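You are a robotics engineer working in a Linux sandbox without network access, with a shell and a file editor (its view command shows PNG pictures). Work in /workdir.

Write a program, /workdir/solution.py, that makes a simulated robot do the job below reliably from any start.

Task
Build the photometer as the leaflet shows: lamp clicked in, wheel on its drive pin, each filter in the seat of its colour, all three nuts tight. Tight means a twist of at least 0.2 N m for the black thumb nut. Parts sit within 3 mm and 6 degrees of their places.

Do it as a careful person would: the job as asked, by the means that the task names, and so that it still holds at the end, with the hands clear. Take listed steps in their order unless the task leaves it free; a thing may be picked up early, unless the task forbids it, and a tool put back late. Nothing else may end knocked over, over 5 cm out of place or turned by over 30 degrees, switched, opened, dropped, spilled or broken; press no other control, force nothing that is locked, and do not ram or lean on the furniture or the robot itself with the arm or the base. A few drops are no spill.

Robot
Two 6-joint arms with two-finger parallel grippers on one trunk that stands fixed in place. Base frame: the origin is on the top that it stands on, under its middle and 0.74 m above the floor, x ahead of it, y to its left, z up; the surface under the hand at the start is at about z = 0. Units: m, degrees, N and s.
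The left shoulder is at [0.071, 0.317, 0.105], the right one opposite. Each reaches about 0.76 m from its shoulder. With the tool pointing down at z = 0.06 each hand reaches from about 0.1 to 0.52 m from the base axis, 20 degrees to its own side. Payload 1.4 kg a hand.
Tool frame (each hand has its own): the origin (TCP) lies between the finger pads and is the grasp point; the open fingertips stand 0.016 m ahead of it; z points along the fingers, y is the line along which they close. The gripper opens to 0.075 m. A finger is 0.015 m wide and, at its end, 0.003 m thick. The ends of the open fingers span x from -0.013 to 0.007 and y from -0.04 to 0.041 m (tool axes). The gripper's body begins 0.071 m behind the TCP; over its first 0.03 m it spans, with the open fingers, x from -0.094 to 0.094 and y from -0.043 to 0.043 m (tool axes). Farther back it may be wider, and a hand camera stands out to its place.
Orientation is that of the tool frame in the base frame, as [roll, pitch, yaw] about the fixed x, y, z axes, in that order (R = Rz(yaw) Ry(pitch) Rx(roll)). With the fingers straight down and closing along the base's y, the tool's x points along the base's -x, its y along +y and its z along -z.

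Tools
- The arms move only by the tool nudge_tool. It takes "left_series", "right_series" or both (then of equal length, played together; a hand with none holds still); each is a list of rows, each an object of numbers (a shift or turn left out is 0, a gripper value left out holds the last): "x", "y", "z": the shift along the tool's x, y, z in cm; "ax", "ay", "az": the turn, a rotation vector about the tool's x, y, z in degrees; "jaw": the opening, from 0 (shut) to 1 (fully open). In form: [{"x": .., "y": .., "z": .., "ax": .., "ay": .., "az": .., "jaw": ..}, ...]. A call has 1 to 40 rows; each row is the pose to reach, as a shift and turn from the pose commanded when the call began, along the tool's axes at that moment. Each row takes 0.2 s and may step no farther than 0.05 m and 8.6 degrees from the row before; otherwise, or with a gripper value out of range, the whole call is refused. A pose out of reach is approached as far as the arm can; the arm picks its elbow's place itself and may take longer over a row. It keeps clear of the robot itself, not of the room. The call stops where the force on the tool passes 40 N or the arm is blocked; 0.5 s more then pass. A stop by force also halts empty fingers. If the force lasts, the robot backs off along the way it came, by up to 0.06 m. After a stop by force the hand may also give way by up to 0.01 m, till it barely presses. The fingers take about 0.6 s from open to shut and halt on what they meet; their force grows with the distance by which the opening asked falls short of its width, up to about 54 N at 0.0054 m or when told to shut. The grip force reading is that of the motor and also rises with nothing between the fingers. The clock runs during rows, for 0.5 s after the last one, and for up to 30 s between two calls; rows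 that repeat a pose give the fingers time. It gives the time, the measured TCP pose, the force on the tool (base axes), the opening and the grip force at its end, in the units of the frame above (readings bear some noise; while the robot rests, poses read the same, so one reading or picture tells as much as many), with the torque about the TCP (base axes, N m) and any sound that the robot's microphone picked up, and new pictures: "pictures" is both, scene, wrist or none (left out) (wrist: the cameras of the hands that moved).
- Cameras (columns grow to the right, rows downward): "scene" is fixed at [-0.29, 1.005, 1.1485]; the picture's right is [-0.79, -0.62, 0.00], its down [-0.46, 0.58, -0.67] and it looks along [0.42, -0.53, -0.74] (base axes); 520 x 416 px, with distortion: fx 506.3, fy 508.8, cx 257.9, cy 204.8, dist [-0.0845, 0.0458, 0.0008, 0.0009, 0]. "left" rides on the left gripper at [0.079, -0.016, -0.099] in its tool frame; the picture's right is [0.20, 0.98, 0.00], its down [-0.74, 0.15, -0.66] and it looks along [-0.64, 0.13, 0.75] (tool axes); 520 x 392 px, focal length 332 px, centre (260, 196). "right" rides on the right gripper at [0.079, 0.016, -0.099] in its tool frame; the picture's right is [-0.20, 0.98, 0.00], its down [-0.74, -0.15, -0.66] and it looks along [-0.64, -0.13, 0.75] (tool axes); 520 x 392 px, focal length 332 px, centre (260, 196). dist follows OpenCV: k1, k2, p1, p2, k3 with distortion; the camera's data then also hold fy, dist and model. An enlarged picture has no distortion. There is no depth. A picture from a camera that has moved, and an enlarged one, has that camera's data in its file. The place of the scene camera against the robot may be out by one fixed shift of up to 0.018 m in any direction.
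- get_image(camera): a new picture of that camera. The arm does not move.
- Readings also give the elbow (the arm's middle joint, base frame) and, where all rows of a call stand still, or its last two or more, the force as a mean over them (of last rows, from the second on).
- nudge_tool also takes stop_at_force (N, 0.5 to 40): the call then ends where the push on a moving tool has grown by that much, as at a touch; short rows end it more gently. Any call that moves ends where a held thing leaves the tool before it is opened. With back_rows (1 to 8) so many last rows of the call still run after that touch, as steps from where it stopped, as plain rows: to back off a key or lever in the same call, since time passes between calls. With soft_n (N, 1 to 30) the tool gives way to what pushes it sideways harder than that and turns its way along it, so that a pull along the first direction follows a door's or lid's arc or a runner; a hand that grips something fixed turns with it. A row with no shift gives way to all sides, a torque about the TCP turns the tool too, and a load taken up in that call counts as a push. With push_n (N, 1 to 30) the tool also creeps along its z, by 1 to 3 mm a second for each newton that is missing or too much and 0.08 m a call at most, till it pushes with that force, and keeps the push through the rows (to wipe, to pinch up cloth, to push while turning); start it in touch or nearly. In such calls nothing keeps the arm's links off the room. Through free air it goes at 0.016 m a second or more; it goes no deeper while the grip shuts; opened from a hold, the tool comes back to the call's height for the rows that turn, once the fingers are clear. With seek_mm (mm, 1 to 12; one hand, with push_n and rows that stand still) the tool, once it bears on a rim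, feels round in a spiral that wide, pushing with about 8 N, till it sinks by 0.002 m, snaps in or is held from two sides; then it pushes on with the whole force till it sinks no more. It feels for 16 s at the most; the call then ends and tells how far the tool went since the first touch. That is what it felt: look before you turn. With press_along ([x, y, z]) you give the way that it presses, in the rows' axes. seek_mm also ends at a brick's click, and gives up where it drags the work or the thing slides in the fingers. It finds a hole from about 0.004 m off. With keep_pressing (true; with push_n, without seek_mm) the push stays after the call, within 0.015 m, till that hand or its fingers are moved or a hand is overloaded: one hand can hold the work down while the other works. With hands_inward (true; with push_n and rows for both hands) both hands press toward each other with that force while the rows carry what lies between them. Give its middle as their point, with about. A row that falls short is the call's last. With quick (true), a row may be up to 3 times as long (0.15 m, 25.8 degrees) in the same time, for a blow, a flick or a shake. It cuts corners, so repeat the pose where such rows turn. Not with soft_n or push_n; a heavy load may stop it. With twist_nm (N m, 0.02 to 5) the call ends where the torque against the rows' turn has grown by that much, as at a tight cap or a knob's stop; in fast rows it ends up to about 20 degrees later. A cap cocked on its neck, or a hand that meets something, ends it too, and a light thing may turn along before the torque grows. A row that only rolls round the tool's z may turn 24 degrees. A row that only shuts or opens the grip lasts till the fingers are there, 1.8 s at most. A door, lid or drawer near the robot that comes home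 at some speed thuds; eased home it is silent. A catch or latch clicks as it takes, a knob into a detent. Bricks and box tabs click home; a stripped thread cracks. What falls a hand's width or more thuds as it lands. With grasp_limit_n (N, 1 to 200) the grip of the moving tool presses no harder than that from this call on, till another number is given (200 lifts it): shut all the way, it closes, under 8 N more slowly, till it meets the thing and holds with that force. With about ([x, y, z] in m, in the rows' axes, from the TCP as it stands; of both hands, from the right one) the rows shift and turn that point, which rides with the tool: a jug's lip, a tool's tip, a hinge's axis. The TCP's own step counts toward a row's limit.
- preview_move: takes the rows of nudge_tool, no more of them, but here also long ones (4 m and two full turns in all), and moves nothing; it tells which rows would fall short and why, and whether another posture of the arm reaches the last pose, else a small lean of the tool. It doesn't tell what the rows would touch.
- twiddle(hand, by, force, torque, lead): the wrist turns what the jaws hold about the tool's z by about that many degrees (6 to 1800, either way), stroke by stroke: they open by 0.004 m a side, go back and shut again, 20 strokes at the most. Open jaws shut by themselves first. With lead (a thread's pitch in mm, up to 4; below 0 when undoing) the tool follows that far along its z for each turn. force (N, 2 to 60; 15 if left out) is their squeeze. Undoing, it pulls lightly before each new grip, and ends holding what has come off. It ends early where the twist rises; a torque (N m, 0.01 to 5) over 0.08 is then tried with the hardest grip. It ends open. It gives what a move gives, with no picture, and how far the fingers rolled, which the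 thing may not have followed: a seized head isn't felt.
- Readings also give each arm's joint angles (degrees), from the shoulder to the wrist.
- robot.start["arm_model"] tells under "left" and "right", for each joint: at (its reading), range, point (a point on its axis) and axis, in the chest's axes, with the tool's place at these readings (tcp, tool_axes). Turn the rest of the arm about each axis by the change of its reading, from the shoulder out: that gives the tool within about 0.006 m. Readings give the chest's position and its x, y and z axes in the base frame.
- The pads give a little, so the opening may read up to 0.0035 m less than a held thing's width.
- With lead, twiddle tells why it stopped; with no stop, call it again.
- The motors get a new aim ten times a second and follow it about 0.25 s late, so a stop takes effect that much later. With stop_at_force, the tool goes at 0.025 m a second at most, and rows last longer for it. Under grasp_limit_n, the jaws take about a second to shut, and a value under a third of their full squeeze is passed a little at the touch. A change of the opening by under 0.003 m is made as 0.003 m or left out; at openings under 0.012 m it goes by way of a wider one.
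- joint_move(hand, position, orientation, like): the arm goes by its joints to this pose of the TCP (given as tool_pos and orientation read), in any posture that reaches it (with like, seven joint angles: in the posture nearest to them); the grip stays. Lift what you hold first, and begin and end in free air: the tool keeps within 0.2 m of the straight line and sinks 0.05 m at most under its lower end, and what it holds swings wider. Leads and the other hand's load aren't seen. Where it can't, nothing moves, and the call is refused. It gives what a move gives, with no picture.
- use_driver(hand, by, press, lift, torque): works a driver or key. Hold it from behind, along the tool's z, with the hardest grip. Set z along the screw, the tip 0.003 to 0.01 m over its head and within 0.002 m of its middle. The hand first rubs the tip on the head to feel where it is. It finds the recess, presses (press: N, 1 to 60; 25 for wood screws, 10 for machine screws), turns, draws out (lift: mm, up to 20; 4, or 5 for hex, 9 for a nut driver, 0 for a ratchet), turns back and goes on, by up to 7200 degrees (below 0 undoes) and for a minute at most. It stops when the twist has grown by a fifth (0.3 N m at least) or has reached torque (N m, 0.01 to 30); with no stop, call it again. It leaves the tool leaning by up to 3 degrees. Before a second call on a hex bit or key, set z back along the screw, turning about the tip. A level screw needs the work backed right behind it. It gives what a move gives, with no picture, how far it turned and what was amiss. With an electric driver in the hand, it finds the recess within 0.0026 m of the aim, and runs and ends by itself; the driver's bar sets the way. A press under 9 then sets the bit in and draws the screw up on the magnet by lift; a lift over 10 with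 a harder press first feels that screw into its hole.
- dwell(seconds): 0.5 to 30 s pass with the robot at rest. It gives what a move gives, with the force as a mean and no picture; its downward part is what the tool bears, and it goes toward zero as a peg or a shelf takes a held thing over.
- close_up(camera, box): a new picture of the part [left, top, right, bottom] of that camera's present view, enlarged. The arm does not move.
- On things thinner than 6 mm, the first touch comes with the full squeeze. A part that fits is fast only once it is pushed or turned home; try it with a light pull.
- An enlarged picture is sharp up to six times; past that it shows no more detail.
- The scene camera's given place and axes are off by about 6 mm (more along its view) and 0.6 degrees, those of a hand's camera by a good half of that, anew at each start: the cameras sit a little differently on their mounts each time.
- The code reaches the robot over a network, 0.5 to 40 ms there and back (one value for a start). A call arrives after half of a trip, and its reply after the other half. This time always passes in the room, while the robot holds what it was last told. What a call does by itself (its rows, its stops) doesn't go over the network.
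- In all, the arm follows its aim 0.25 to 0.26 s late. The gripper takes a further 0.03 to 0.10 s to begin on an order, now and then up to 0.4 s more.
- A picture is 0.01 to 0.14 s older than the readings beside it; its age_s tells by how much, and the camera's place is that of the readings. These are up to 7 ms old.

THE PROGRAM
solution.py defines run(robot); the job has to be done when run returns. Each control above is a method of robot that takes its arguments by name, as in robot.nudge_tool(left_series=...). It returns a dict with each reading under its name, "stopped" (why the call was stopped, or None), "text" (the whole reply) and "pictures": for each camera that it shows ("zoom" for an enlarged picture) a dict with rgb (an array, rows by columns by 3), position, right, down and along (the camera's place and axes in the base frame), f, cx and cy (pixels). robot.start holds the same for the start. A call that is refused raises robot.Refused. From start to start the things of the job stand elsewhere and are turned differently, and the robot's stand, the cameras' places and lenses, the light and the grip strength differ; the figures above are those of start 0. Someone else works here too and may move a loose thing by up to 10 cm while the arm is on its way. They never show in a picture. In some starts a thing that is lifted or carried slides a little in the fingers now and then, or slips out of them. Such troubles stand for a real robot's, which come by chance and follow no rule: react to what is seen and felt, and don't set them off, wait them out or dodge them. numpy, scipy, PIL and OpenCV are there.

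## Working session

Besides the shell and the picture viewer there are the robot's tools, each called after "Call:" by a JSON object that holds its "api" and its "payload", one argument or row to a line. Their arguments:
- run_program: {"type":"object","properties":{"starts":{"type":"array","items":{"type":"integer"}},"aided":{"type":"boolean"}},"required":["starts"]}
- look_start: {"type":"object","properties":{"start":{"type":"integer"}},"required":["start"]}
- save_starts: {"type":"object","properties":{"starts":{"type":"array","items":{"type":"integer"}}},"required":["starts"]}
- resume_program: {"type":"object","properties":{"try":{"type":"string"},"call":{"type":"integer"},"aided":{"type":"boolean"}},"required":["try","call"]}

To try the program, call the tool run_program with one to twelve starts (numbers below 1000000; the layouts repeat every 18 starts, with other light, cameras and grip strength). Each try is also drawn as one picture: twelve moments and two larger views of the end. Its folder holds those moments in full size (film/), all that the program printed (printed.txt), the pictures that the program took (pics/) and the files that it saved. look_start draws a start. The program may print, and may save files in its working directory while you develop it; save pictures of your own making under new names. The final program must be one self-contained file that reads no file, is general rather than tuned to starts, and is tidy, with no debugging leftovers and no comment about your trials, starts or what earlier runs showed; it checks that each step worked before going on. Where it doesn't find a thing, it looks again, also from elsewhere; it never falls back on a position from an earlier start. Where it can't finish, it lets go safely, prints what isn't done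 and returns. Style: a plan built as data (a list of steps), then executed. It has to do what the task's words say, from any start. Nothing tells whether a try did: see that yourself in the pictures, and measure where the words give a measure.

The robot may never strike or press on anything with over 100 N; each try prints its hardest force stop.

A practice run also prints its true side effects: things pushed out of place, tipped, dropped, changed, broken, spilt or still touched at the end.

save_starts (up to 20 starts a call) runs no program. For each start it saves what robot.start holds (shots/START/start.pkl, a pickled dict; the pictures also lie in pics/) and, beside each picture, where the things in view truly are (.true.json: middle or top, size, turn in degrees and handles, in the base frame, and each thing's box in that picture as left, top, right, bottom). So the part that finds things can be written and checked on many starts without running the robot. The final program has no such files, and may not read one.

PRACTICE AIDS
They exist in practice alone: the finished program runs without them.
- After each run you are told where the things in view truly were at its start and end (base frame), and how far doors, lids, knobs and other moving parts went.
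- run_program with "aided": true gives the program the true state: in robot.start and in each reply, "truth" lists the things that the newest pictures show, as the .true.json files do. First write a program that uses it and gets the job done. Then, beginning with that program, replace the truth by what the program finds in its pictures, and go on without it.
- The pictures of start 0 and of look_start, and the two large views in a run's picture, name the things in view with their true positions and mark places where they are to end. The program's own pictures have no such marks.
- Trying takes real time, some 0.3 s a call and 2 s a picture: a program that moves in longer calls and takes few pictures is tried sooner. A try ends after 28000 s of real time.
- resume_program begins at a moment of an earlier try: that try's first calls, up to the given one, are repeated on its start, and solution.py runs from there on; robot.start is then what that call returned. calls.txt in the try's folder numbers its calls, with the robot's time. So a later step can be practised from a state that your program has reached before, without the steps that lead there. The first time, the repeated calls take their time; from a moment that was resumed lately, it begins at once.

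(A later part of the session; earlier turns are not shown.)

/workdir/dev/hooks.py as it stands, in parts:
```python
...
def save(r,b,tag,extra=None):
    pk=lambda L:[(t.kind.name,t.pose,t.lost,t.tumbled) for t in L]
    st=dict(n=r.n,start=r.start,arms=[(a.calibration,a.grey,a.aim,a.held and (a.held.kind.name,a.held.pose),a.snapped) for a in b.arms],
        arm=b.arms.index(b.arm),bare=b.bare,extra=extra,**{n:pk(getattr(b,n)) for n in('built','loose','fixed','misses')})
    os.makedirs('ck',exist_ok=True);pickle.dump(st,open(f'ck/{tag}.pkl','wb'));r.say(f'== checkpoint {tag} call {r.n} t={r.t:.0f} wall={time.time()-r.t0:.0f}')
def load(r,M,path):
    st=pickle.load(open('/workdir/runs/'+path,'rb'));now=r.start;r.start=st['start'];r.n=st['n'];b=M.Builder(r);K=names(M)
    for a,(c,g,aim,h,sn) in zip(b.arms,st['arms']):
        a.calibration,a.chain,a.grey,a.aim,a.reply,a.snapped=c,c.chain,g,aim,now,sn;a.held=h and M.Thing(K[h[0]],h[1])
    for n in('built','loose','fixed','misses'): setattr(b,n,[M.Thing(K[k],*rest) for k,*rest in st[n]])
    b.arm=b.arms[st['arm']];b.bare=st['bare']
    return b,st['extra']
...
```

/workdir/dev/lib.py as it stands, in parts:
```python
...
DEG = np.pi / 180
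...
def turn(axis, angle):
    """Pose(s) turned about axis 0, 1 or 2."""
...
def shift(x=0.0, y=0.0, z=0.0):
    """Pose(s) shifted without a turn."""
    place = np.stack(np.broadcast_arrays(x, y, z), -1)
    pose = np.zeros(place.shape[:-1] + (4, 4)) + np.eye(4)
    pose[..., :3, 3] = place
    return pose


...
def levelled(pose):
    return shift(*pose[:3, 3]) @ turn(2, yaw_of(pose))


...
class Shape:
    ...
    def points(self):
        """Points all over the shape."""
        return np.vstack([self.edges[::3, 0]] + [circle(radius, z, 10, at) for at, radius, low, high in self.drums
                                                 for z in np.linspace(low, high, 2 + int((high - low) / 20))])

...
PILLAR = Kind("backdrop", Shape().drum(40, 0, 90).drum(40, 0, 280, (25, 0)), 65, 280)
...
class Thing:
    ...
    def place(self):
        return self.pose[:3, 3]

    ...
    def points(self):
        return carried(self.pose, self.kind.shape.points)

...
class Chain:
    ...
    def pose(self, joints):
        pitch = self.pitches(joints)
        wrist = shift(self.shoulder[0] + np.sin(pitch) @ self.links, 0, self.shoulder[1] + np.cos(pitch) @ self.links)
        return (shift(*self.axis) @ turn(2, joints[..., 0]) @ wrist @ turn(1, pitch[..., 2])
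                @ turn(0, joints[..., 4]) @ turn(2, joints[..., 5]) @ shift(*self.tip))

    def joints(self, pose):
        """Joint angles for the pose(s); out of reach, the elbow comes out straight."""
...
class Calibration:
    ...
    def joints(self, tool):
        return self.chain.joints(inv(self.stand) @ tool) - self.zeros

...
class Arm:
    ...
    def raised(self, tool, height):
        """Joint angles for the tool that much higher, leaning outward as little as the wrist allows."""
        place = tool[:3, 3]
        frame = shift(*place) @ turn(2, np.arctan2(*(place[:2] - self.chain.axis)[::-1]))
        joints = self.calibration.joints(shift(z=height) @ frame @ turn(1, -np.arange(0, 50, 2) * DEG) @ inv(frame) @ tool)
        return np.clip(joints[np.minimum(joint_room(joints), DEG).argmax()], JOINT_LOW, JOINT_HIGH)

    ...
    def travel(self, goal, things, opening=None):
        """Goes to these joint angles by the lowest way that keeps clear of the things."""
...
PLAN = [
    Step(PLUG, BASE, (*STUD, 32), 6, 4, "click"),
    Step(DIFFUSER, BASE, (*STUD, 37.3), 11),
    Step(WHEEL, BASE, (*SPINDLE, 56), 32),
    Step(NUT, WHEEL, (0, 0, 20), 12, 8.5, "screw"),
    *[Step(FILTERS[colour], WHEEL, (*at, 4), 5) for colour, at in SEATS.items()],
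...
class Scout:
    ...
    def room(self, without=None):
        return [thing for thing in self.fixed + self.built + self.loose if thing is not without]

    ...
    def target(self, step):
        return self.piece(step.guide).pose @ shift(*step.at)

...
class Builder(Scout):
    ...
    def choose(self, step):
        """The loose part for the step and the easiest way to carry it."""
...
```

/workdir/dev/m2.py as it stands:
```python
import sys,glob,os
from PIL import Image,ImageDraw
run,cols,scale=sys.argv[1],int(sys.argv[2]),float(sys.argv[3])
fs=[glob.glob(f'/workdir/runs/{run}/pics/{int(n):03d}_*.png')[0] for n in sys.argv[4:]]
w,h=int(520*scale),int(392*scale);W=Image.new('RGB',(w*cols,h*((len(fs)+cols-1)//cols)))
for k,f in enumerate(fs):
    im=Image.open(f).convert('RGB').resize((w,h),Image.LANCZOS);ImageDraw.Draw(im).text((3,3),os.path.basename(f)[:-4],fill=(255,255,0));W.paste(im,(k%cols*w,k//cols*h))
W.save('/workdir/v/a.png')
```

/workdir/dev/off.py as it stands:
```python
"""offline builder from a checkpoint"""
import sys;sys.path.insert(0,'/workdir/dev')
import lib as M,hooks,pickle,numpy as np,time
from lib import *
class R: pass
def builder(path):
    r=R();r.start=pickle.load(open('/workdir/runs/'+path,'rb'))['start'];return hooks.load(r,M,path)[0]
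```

```bash
cd /workdir/runs/041_start113; ls; sed -n 760,775p calls.txt | cut -c1-420; ls pics | grep -E "^(7[5-7])" | head -20; ls film
```

```text
calls.txt
ck
film
film.png
log.txt
ov
pics
printed.txt
solution.py
760 1306.0 s get_image
761 1306.0 s close_up
762 1312.8 s nudge_tool
763 1315.5 s dwell
764 1316.5 s dwell
765 1317.5 s dwell
766 1318.5 s dwell
767 1318.6 s get_image
768 1318.7 s close_up
769 1320.6 s nudge_tool
770 1321.7 s nudge_tool
771 1321.7 s close_up
772 1323.2 s nudge_tool
773 1324.1 s nudge_tool
774 1325.5 s nudge_tool
775 1332.2 s nudge_tool
754_right.json
754_right.png
755_zoom.json
755_zoom.png
757_right.json
757_right.png
758_zoom.json
758_zoom.png
762_right.json
762_right.png
763_zoom.json
763_zoom.png
764_right.json
764_right.png
765_zoom.json
765_zoom.png
774_right.json
774_right.png
775_zoom.json
775_zoom.png
00_0s.png
01_41s.png
02_97s.png
03_138s.png
04_272s.png
05_396s.png
06_615s.png
07_850s.png
08_1055s.png
09_1239s.png
10_1531s.png
11_1774s.png
```

```bash
cd /workdir/dev; python m2.py 041_start113 2 1 762 763 764 765; python - <<'EOF'
import json
for n in ('757_right','762_right','764_right'):
    try:
        d=json.load(open(f'/workdir/runs/041_start113/pics/{n}.json'));print(n,{k:d[k] for k in d if k in('position','along','age_s','time_s')})
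    except Exception as e: print(e)
EOF
python - <<'EOF'
from off import *
b=builder('041_start113/ck/17_0.pkl')
print([(round(t.place[0]),round(t.place[1])) for t in b.fixed if t.kind is PILLAR])
print([(t.kind.name,t.place.round()) for t in b.loose])
EOF
```

```text
757_right {'position': [0.185, -0.1517, 0.2215], 'along': [0.654, 0.3761, -0.6563], 'age_s': 0.019}
762_right {'position': [0.1872, -0.1509, 0.2061], 'along': [0.6581, 0.377, -0.6517], 'age_s': 0.043}
764_right {'position': [0.1872, -0.1509, 0.206], 'along': [0.6582, 0.3772, -0.6516], 'age_s': 0.033}
[(710, -850), (710, -820), (710, -790), (710, -760), (705, -730), (695, -700), (675, -670), (675, -640), (675, -610), (675, -580), (675, -550), (675, -520), (675, -490), (635, -310), (615, -280), (615, -250), (615, -220), (615, -190), (615, -160), (615, -130), (615, -100), (615, -70), (615, -40), (615, -10), (615, 20), (615, 50), (615, 80), (615, 110), (620, 140), (665, 170), (695, 200), (725, 230), (730, 350), (685, 380), (685, 410), (685, 440), (685, 470), (685, 500), (685, 530), (685, 560), (660, 590)]
[('vial', array([ 522., -407.,    5.])), ('hood', array([447., 312.,  -1.]))]
```

View /workdir/v/a.png

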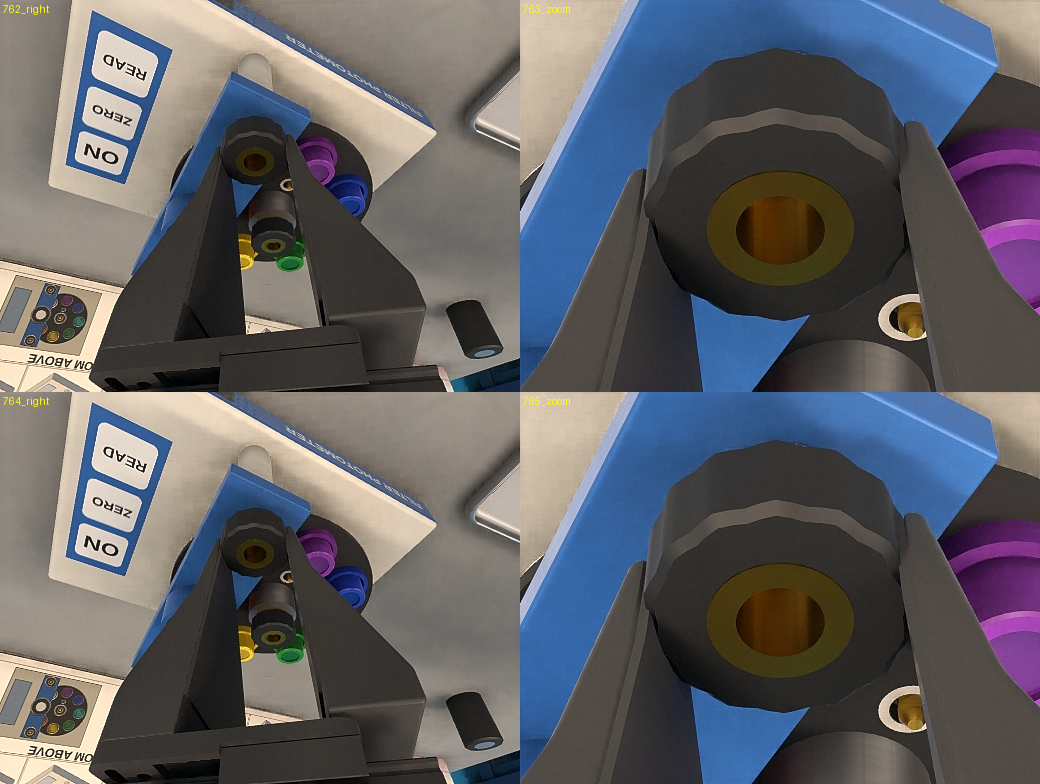

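View /workdir/runs/041_start113/film.png

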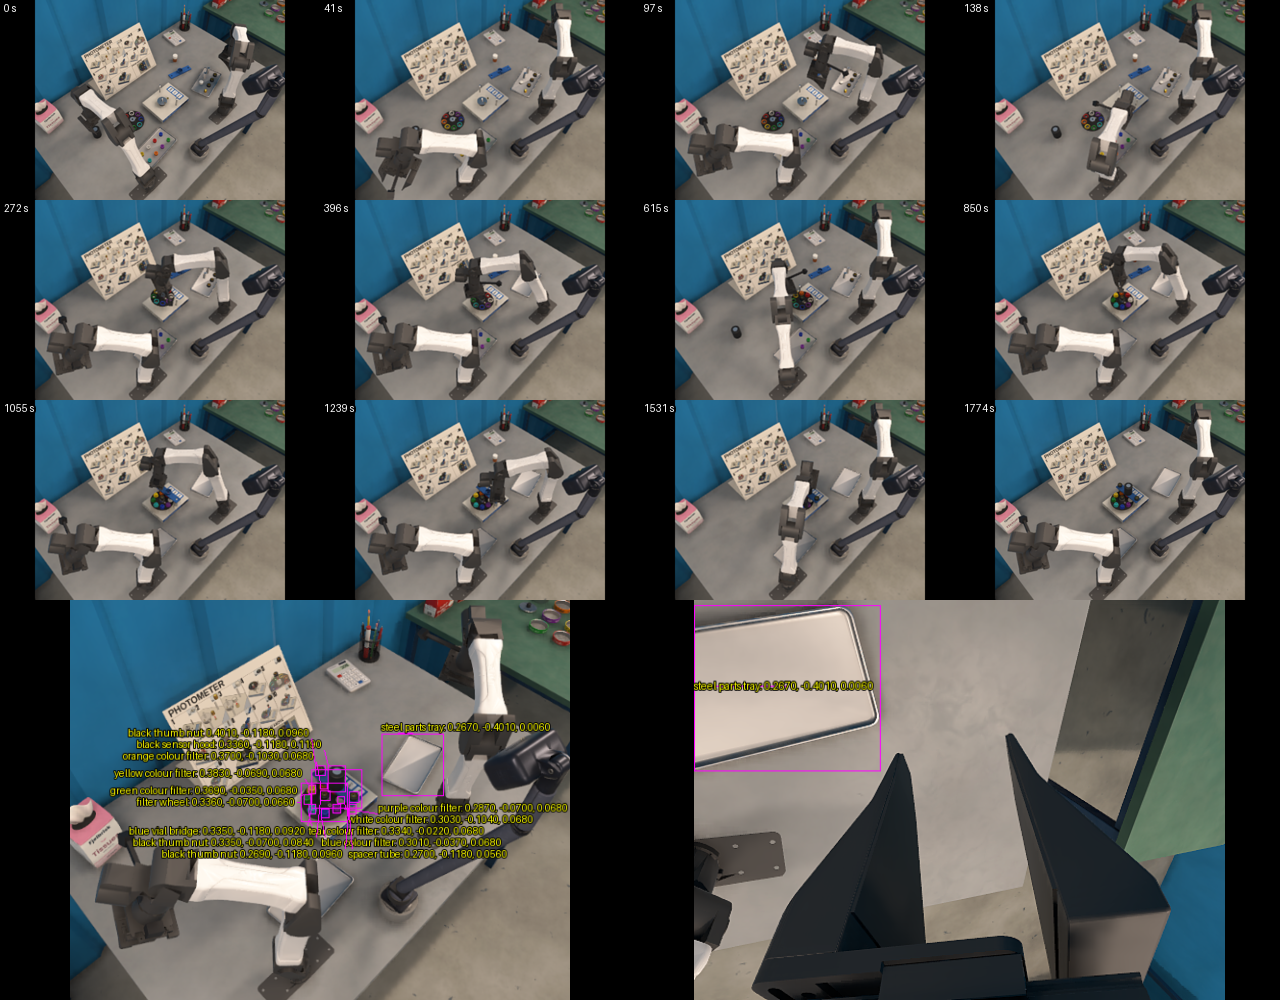

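```bash
cd /workdir/dev; ls ../runs/041_start113/pics | grep -E "^(7[7-9]|8[0-3]).*json" | tr '\n' ' '; python - <<'EOF'
from PIL import Image
a=[Image.open(f'/workdir/runs/041_start113/ov/{k}.jpg') for k in (427,428,429)]
W=Image.new('RGB',(1560,392))
for i,x in enumerate(a): W.paste(x,(520*i,0))
W.save('/workdir/v/a.png')
EOF
python - <<'EOF'
from off import *
b=builder('041_start113/ck/17_0.pkl')
import pickle
for a in b.arms:
    a.reply=dict(a.reply,**{a.side+'_tool_pos':a.aim[:3,3]/1000,a.side+'_orientation':Rotation.from_matrix(a.aim[:3,:3]).as_euler('xyz',degrees=True),a.side+'_opening':.04})
th,c=b.choose(PLAN[17]);a=c.arm
depth = th.points[:, 2].max() - (th.pose @ c.grip @ shift(z=16))[2, 3]
q=a.raised(th.pose@c.grip,depth+27);print(a.side,q/DEG,a.chain.pose(q)[:3,3],a.chain.pose(q)[:3,2],a.joints/DEG)
print(a.calibration.joints(th.pose@c.grip)/DEG)
def run(j,o=None):
    j=np.array(j);print(np.c_[j/DEG,a.chain.pose(j)[:,:3,3]])
a.run=run;a.travel(q,b.room(),48)
EOF
```

```text
774_right.json 775_zoom.json 784_right.json 785_zoom.json 795_right.json 796_zoom.json 799_right.json 800_zoom.json 816_right.json 817_zoom.json 823_right.json 824_zoom.json 827_zoom.json 833_right.json 834_zoom.json 836_right.json 837_zoom.json right [-12.2  56.7  25.5  84.3  -1.2  -1.7] [ 537.9 -401.4   98.3] [ 0.2 -0.  -1. ] [39.   2.9 99.9 69.2  2.4 37.2]
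[-12.2  50.8  46.3  69.5  -1.2  -1.7]
[[  38.9    3.8   92.    76.1    2.4   37.2  270.3 -104.6  159.3]
 [  38.9    4.8   84.    83.2    2.4   37.1  269.1 -105.8  189.3]
 [  38.9    4.8   84.    83.2    2.4   37.1  269.1 -105.8  189.3]
 [  32.9    9.4   78.3   82.5    1.9   32.6  310.5 -116.3  191.5]
 [  27.2   13.8   72.8   81.9    1.6   28.2  350.  -132.7  192.1]
 [  21.7   18.1   67.5   81.2    1.2   24.1  386.8 -154.4  191.3]
 [  16.4   22.2   62.4   80.6    0.8   20.   420.4 -180.8  189.4]
 [  11.2   26.1   57.4   80.1    0.5   16.1  450.4 -211.2  186.5]
 [   6.3   30.    52.7   79.5    0.1   12.4  476.4 -245.   182.8]
 [   1.5   33.7   48.    79.    -0.2    8.7  498.3 -281.4  178.3]
 [  -3.2   37.3   43.5   78.4   -0.5    5.2  515.9 -320.1  173.1]
 [  -7.8   40.8   39.1   77.9   -0.8    1.7  529.2 -360.4  167.5]
 [ -12.3   44.3   34.8   77.4   -1.1   -1.7  538.1 -401.8  161.3]
 [ -12.3   44.3   34.8   77.4   -1.1   -1.7  538.1 -401.8  161.3]
 [ -12.2   50.5   30.1   80.9   -1.1   -1.7  539.4 -401.9  129.8]
 [ -12.2   56.7   25.5   84.3   -1.2   -1.7  537.9 -401.4   98.3]
 [ -12.2   56.7   25.5   84.3   -1.2   -1.7  537.9 -401.4   98.3]]
```

View /workdir/v/a.png

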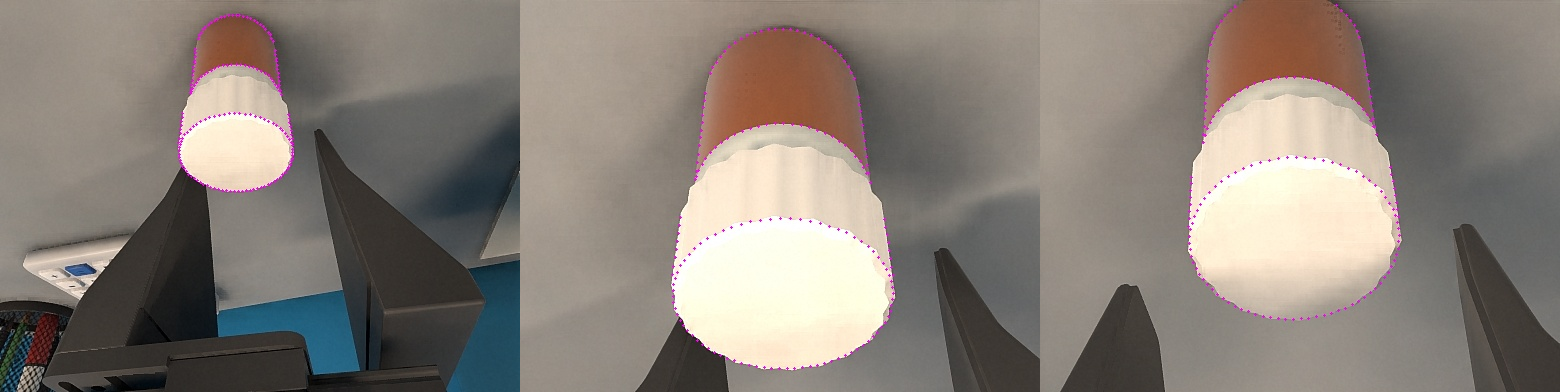

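```bash
cd /workdir/dev; sed -n "/^#805/,/^#817/p" ../runs/041_start113/log.txt | grep "^#" | cut -c1-110; sed -n "/^#995/,/^#1007/p" ../runs/041_start113/log.txt | grep "^#" | cut -c1-110; python - <<'EOF'
from off import *
for run,ck in (('041_start113','18_0'),('041_start113','18_3'),('041_start109','18_1'),('041_start110','18_0'),('041_start108','18_0'),('041_start118','18_0'),('040_start104','18_0')):
  try: b=builder(f'{run}/ck/{ck}.pkl')
  except Exception as e: print(e);continue
  for t in b.loose: t.lost=False;t.pose=levelled(t.pose)
  st=PLAN[18];th,c=b.choose(st);a=c.arm
  print(run,a.side,round(c.cost,1),'bend',a.chain.bend/DEG,a.chain.links)
  if c.spin is not None:
    for z in (67,20,0): print('  ',a.calibration.joints(shift(z=z)@b.target(st)@turn(2,c.spin)@c.grip)/DEG)
EOF
```

```text
#805 1368s l set_fingers<take 1 p[449.8 311.5  66. ] F[-2.6 -0.1 -0.2] T[0.01, -0.06, 0.01] o45.1 {'grasp_limi
#806 1376s l run<convey 33 p[ 328.4 -120.3  225. ] F[ 4.  -7.1  5. ] T[0.04, 0.0, 0.06] o45.1  stops so far: 1
#807 1377s l run<move 2 p[ 329.3 -122.4  227.6] F[ 4.3 -7.1  4.5] T[0.07, 0.01, 0.12] o45.1  stops so far: 1, 
#810 1379s l run<move 2 p[ 334.5 -128.3  231.2] F[-4.2  6.2 -5.5] T[-0.03, -0.08, 0.0] o45.1  stops so far: 1,
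#813 1382s l run<move 4 p[ 330.3 -122.   215.7] F[ 2.2 -3.1  1. ] T[0.1, 0.02, 0.02] o45.1  stops so far: 1, t
#814 1383s l run<move 3 p[ 332.6 -126.1  215.8] F[ 3.3 -5.3  2.6] T[0.08, -0.02, -0.02] o45.1  stops so far: 1
#815 1385s l lower<insert 10 p[ 332.7 -128.1  182.3] F[ 4.4 -7.1  3.5] T[0.1, 0.04, -0.02] o45.1 {'stop_at_for
#816 1386s l lower<insert 3 p[ 333.  -127.6  180.7] F[ 3.9 -7.3  2.4] T[0.07, 0.03, -0.02] o45.1 {'stop_at_for
#817 1388s l lower<insert 7 p[ 336.5 -135.1  172.3] F[ 0.9 -0.8 11.1] T[0.3, 0.17, -0.02] o44.9 {'stop_at_forc
#995 1742s l set_fingers<take 1 p[371.2 265.4  63.3] F[2.5 0.  3.4] T[0.1, 0.16, 0.01] o45.1 {'grasp_limit_n':
#996 1749s l run<convey 29 p[ 330.2 -118.4  221.6] F[ 5.5 -6.   4.1] T[0.05, 0.03, -0.05] o45.1  stops so far:
#997 1750s l run<move 2 p[ 332.9 -121.   230.9] F[-1.2  0.7 -0.1] T[0.03, 0.01, -0.04] o45.1  stops so far: 1,
#1000 1752s l run<move 4 p[ 331.5 -118.8  219.2] F[ 2.1 -3.2  1.8] T[0.12, 0.01, 0.0] o45.1  stops so far: 1, 
#1003 1754s l run<move 2 p[ 331.1 -120.7  217.7] F[ 0.6 -1.6 -1.6] T[0.07, -0.03, -0.01] o45.1  stops so far: 
#1004 1755s l run<move 2 p[ 330.8 -121.6  216.2] F[ 4.9 -6.7  4.1] T[0.05, -0.02, 0.03] o45.1  stops so far: 1
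#1005 1758s l lower<insert 10 p[ 330.5 -125.2  182.3] F[ 3.8 -7.2  2.4] T[0.06, -0.01, 0.0] o45.1 {'stop_at_fo
#1006 1759s l lower<insert 3 p[ 329.4 -122.1  179.6] F[ 3.1 -4.3  1. ] T[0.05, 0.07, 0.01] o45.1 {'stop_at_for
#1007 1761s l lower<insert 7 p[ 329.6 -123.6  160. ] F[ 4.2 -5.4  3.6] T[0.1, 0.04, -0.01] o45.1 {'stop_at_for
041_start113 left 5.7 bend 13.754466922045546 [264.  252.3  74. ]
   [-57.4  31.6  45.6  64.5   0.5  -0.3]
   [-57.5  26.9  64.3  50.6   0.4  -0.4]
   [-57.6  26.   70.1  45.6   0.3  -0.5]
[Errno 2] No such file or directory: '/workdir/runs/041_start113/ck/18_3.pkl'
041_start109 right 3.7 bend 13.75673408902736 [264.1 252.2  74. ]
   [35.4 11.2 70.3 81.   3.6  4.2]
   [35.5  8.  85.1 69.3  3.6  4.3]
   [35.5  7.4 90.4 64.7  3.6  4.3]
041_start110 left 4.3 bend 13.761145481303563 [264.1 252.2  74.1]
   [-42.7  21.5  57.9  82.4   0.2  -2.9]
   [-42.9  17.6  74.6  69.6   0.2  -3. ]
   [-42.9  16.8  80.2  64.8   0.2  -3.1]
041_start108 left 3.7 bend 13.764959287322315 [264.  252.2  74. ]
   [-24.8   4.   78.9  79.4  -1.9  -1.1]
   [-24.8   1.1  93.   68.2  -1.9  -1.1]
   [-24.8   0.6  98.1  63.6  -1.9  -1.1]
041_start118 right 6.8 bend 13.76171740016153 [264.1 252.2  74.1]
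   [ 17.2 -19.6 107.2  55.4   3.9   8.3]
   [ 17.3 -21.7 119.4  45.2   4.    8.4]
   [ 17.3 -22.  124.2  40.8   4.    8.4]
040_start104 left 6.6 bend 13.751728111870461 [264.  252.3  74. ]
   [-54.8  34.   43.1  69.1   3.2  -1.4]
   [-54.9  28.8  62.6  54.8   3.1  -1.5]
   [-55.   28.   68.5  49.8   3.1  -1.6]
```

```bash
cd /workdir/dev; sed -n "/^STEP 18 0/,/^STEP 18 1/p" ../runs/041_start113/log.txt | grep "line_up" | cut -c1-120 | tail -22; python - <<'EOF'
from PIL import Image,ImageDraw
ks=(458,463,468,473,478,483,493,513,523,540)
import re
L=[int(m[1]) for m in re.finditer(r'fit(\d+) line_up hood',open('/workdir/runs/041_start113/log.txt').read())]
L=[k for k in L if k<604];ks=[458,463,468,478,483,493,513,523,L[-1]]
W=Image.new('RGB',(1560,392*3))
for i,k in enumerate(ks):
    x=Image.open(f'/workdir/runs/041_start113/ov/{k}.jpg');ImageDraw.Draw(x).text((3,3),str(k),fill=(255,255,0));W.paste(x,(520*(i%3),392*(i//3)))
W.save('/workdir/v/a.png')
EOF
```

```text
  fit503 line_up hood q0.65 n198 at[ 325.8 -126.3   93.1] d[-0.2  0.9  0.6  0.6  0.2 -0.1]
  fit508 line_up hood q0.62 n200 at[ 327.6 -126.    93. ] d[-0.1  0.9  0.6  0.7  0.3 -0.1]
  fit513 line_up hood q0.65 n199 at[ 323.3 -117.1  135.8] d[-2.5  0.2 -1.9 -2.  -0.3  0.7]
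  fit518 line_up hood q0.68 n199 at[ 320.3 -116.   143.5] d[-0.5  0.6  0.3 -0.8  1.   0. ]
  fit523 line_up hood q0.47 n197 at[ 327.7 -128.3   98.3] d[ 0.7  0.9  3.   0.2  0.5 -0.4]
  fit524 line_up hood q0.54 n193 at[ 329.6 -130.2   98.7] d[ 2.6 -1.   3.4  2.  -1.  -0.6]
  fit529 line_up hood q0.53 n193 at[ 328.2 -130.5   97.6] d[ 1.3 -1.9  0.4  1.2 -2.1  0. ]
  fit530 line_up hood q0.53 n193 at[ 327.7 -129.3   97.5] d[ 0.8 -0.8  0.4  1.3 -2.1 -0. ]
  fit535 line_up hood q0.58 n196 at[ 327.5 -128.6   96.3] d[-0.2 -0.7 -0.6 -0.4 -0.5  0.2]
  fit540 line_up hood q0.63 n197 at[ 327.2 -127.4   95.9] d[ 1.1  0.6 -0.2  1.4  1.  -0.5]
  fit545 line_up hood q0.74 n203 at[ 321.3 -112.5  131.4] d[-2.2 -1.  -3.2 -4.2  0.7  0.7]
  fit550 line_up hood q0.78 n205 at[ 317.7 -114.2  141.7] d[ 0.1 -0.1 -0.1  0.   0.  -0. ]
  fit555 line_up hood q0.76 n205 at[ 323.1 -122.    89.9] d[-0.3  0.5  0.2  0.4 -0.2  0. ]
  fit560 line_up hood q0.66 n190 at[ 327.6 -129.7   93.8] d[ 1.6 -2.   3.   1.2 -2.6 -0.1]
  fit565 line_up hood q0.66 n200 at[ 327.6 -128.    93.4] d[ 0.4  0.7 -0.3  0.7  0.5 -0.3]
  fit570 line_up hood q0.66 n194 at[ 326.  -128.    93.3] d[-0.3  0.4  0.1  0.2  0.1  0. ]
  fit575 line_up hood q0.69 n204 at[ 321.3 -114.8  137.2] d[-2.6  2.6 -1.2 -1.2  2.   0.3]
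  fit580 line_up hood q0.68 n205 at[ 321.3 -113.7  143.1] d[-0.   0.1  0.   0.1  0.   0. ]
  fit585 line_up hood q0.57 n199 at[ 327.9 -128.2   96.4] d[ 1.5 -0.2  2.8  2.  -1.3 -0.4]
  fit590 line_up hood q0.61 n202 at[ 328.1 -126.6   94.9] d[ 0.7  0.1 -0.3  0.9  0.2 -0.2]
  fit595 line_up hood q0.60 n203 at[ 327.6 -125.9   94.3] d[-0.5  0.4 -0.  -0.   0.   0.1]
  fit600 line_up hood q0.61 n203 at[ 326.7 -124.    93.6] d[-1.2  1.3 -0.   0.2  0.2  0.2]
```

View /workdir/v/a.png

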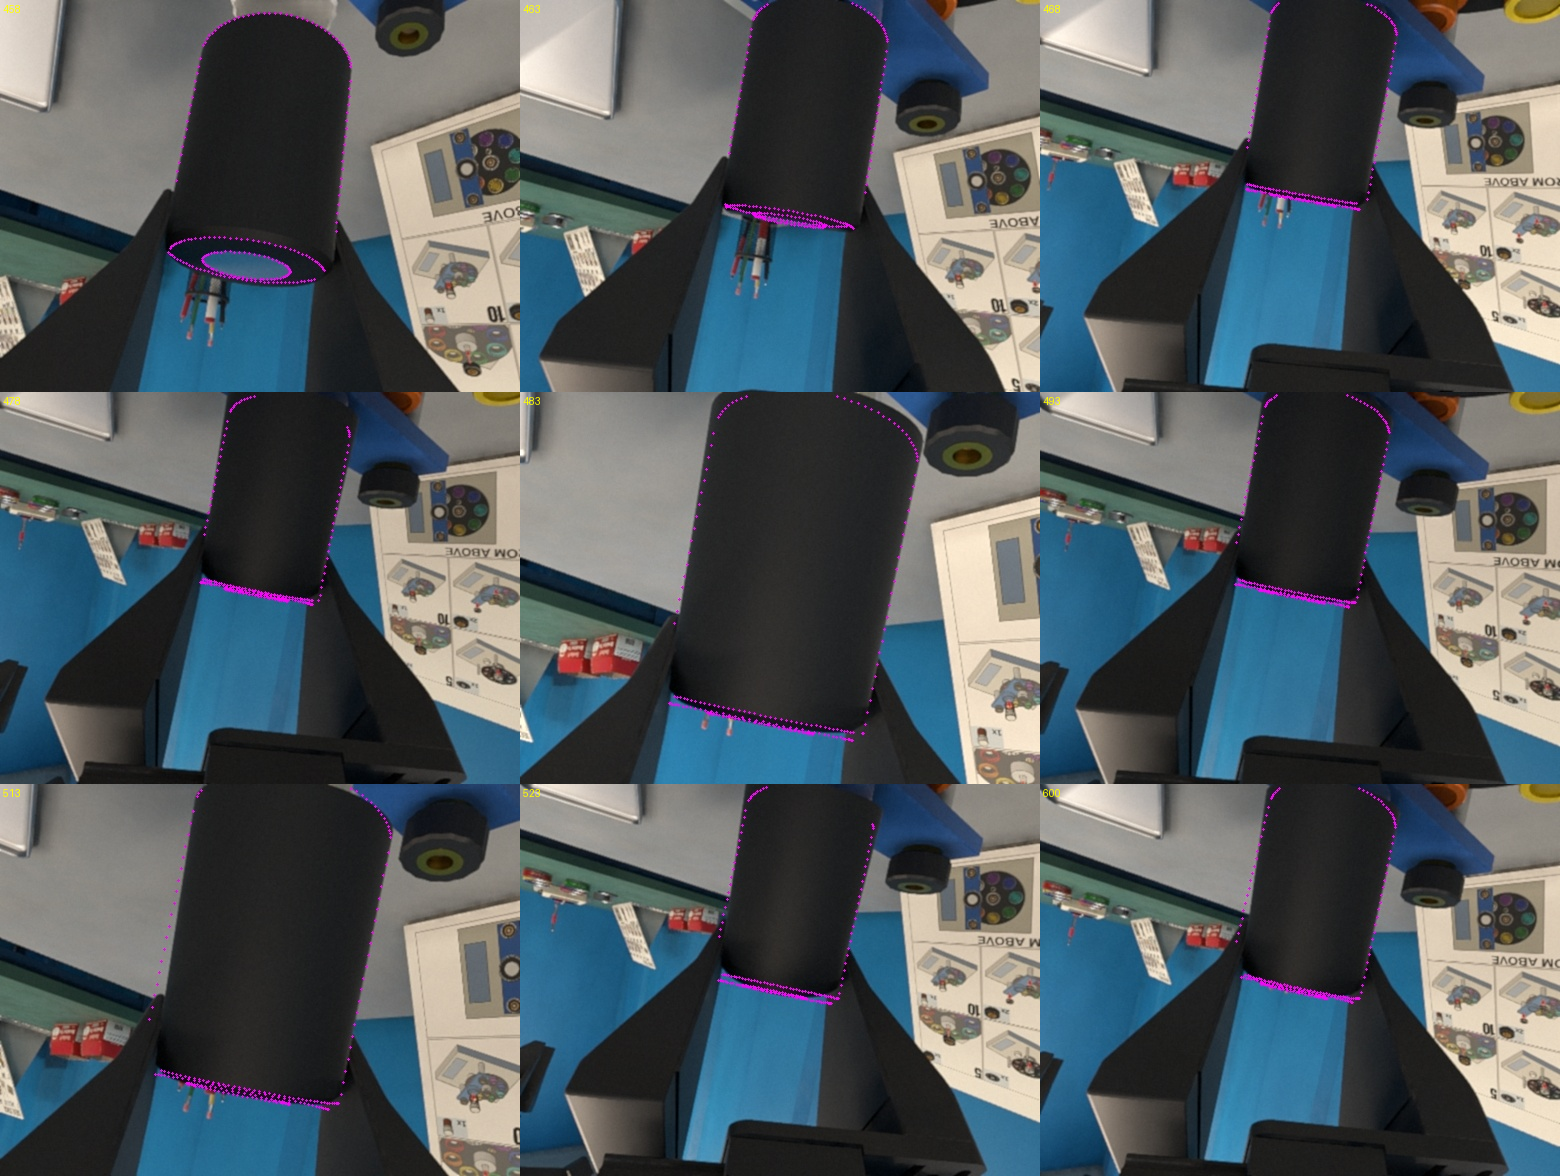

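```bash
cd /workdir; ls; ls dev dev/src; wc -l dev/src/*
```

```text
dev
pics
runs
shots
solution.py
start0
v
dev:
__pycache__
a.txt
a_.py
an1.py
an2.py
b.txt
ba.py
ba_base.py
ba_parts.py
ba_parts2.py
base_fit.pkl
basefits.pkl
brief.sh
build.sh
c1.py
c2.py
c3.py
c4.py
c5.py
c6.py
c7.py
c8.py
c9.py
cal7.pkl
calfits.pkl
colours.pkl
common.py
drive_solution.py
ds.py
e1.py
e10.py
e2.py
e9.py
ed.py
f1.py
f2.py
f3.py
f3_new.txt
f3_old.txt
f4.py
fd.py
foot.py
fposes.pkl
full.py
g1.py
g2.py
h1.py
h2.py
hooks.py
ins.py
k1.py
kin0.py
lib.py
m2.py
maximg.pkl
mont.py
off.py
refit.py
sc.py
spots.pkl
src
src_v1
src_v2
src_v3
src_v4
src_v5
st.py
survcal.pkl
sv.py
t1.py
t10.py
t11.py
t12.py
t13.py
t14.py
t15.py
t16.py
t17.py
t18.py
t18a.txt
t18b.txt
t18d.py
t19.py
t2.py
t20.py
t3.py
t4.py
t5.py
t6.py
t7.py
t8.py
t9.py
truth.pkl
x0.py
x1.py
x2.py
x3.py
x4.py
x5.py

dev/src:
00_head.py
10_geometry.py
20_things.py
30_vision.py
35_finding.py
40_arm.py
45_moves.py
50_plan.py
60_builder.py
70_builder.py
90_run.py
    21 dev/src/00_head.py
   154 dev/src/10_geometry.py
   227 dev/src/20_things.py
   281 dev/src/30_vision.py
   204 dev/src/35_finding.py
   125 dev/src/40_arm.py
   273 dev/src/45_moves.py
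    84 dev/src/50_plan.py
   220 dev/src/60_builder.py
   361 dev/src/70_builder.py
    39 dev/src/90_run.py
  1989 total
```

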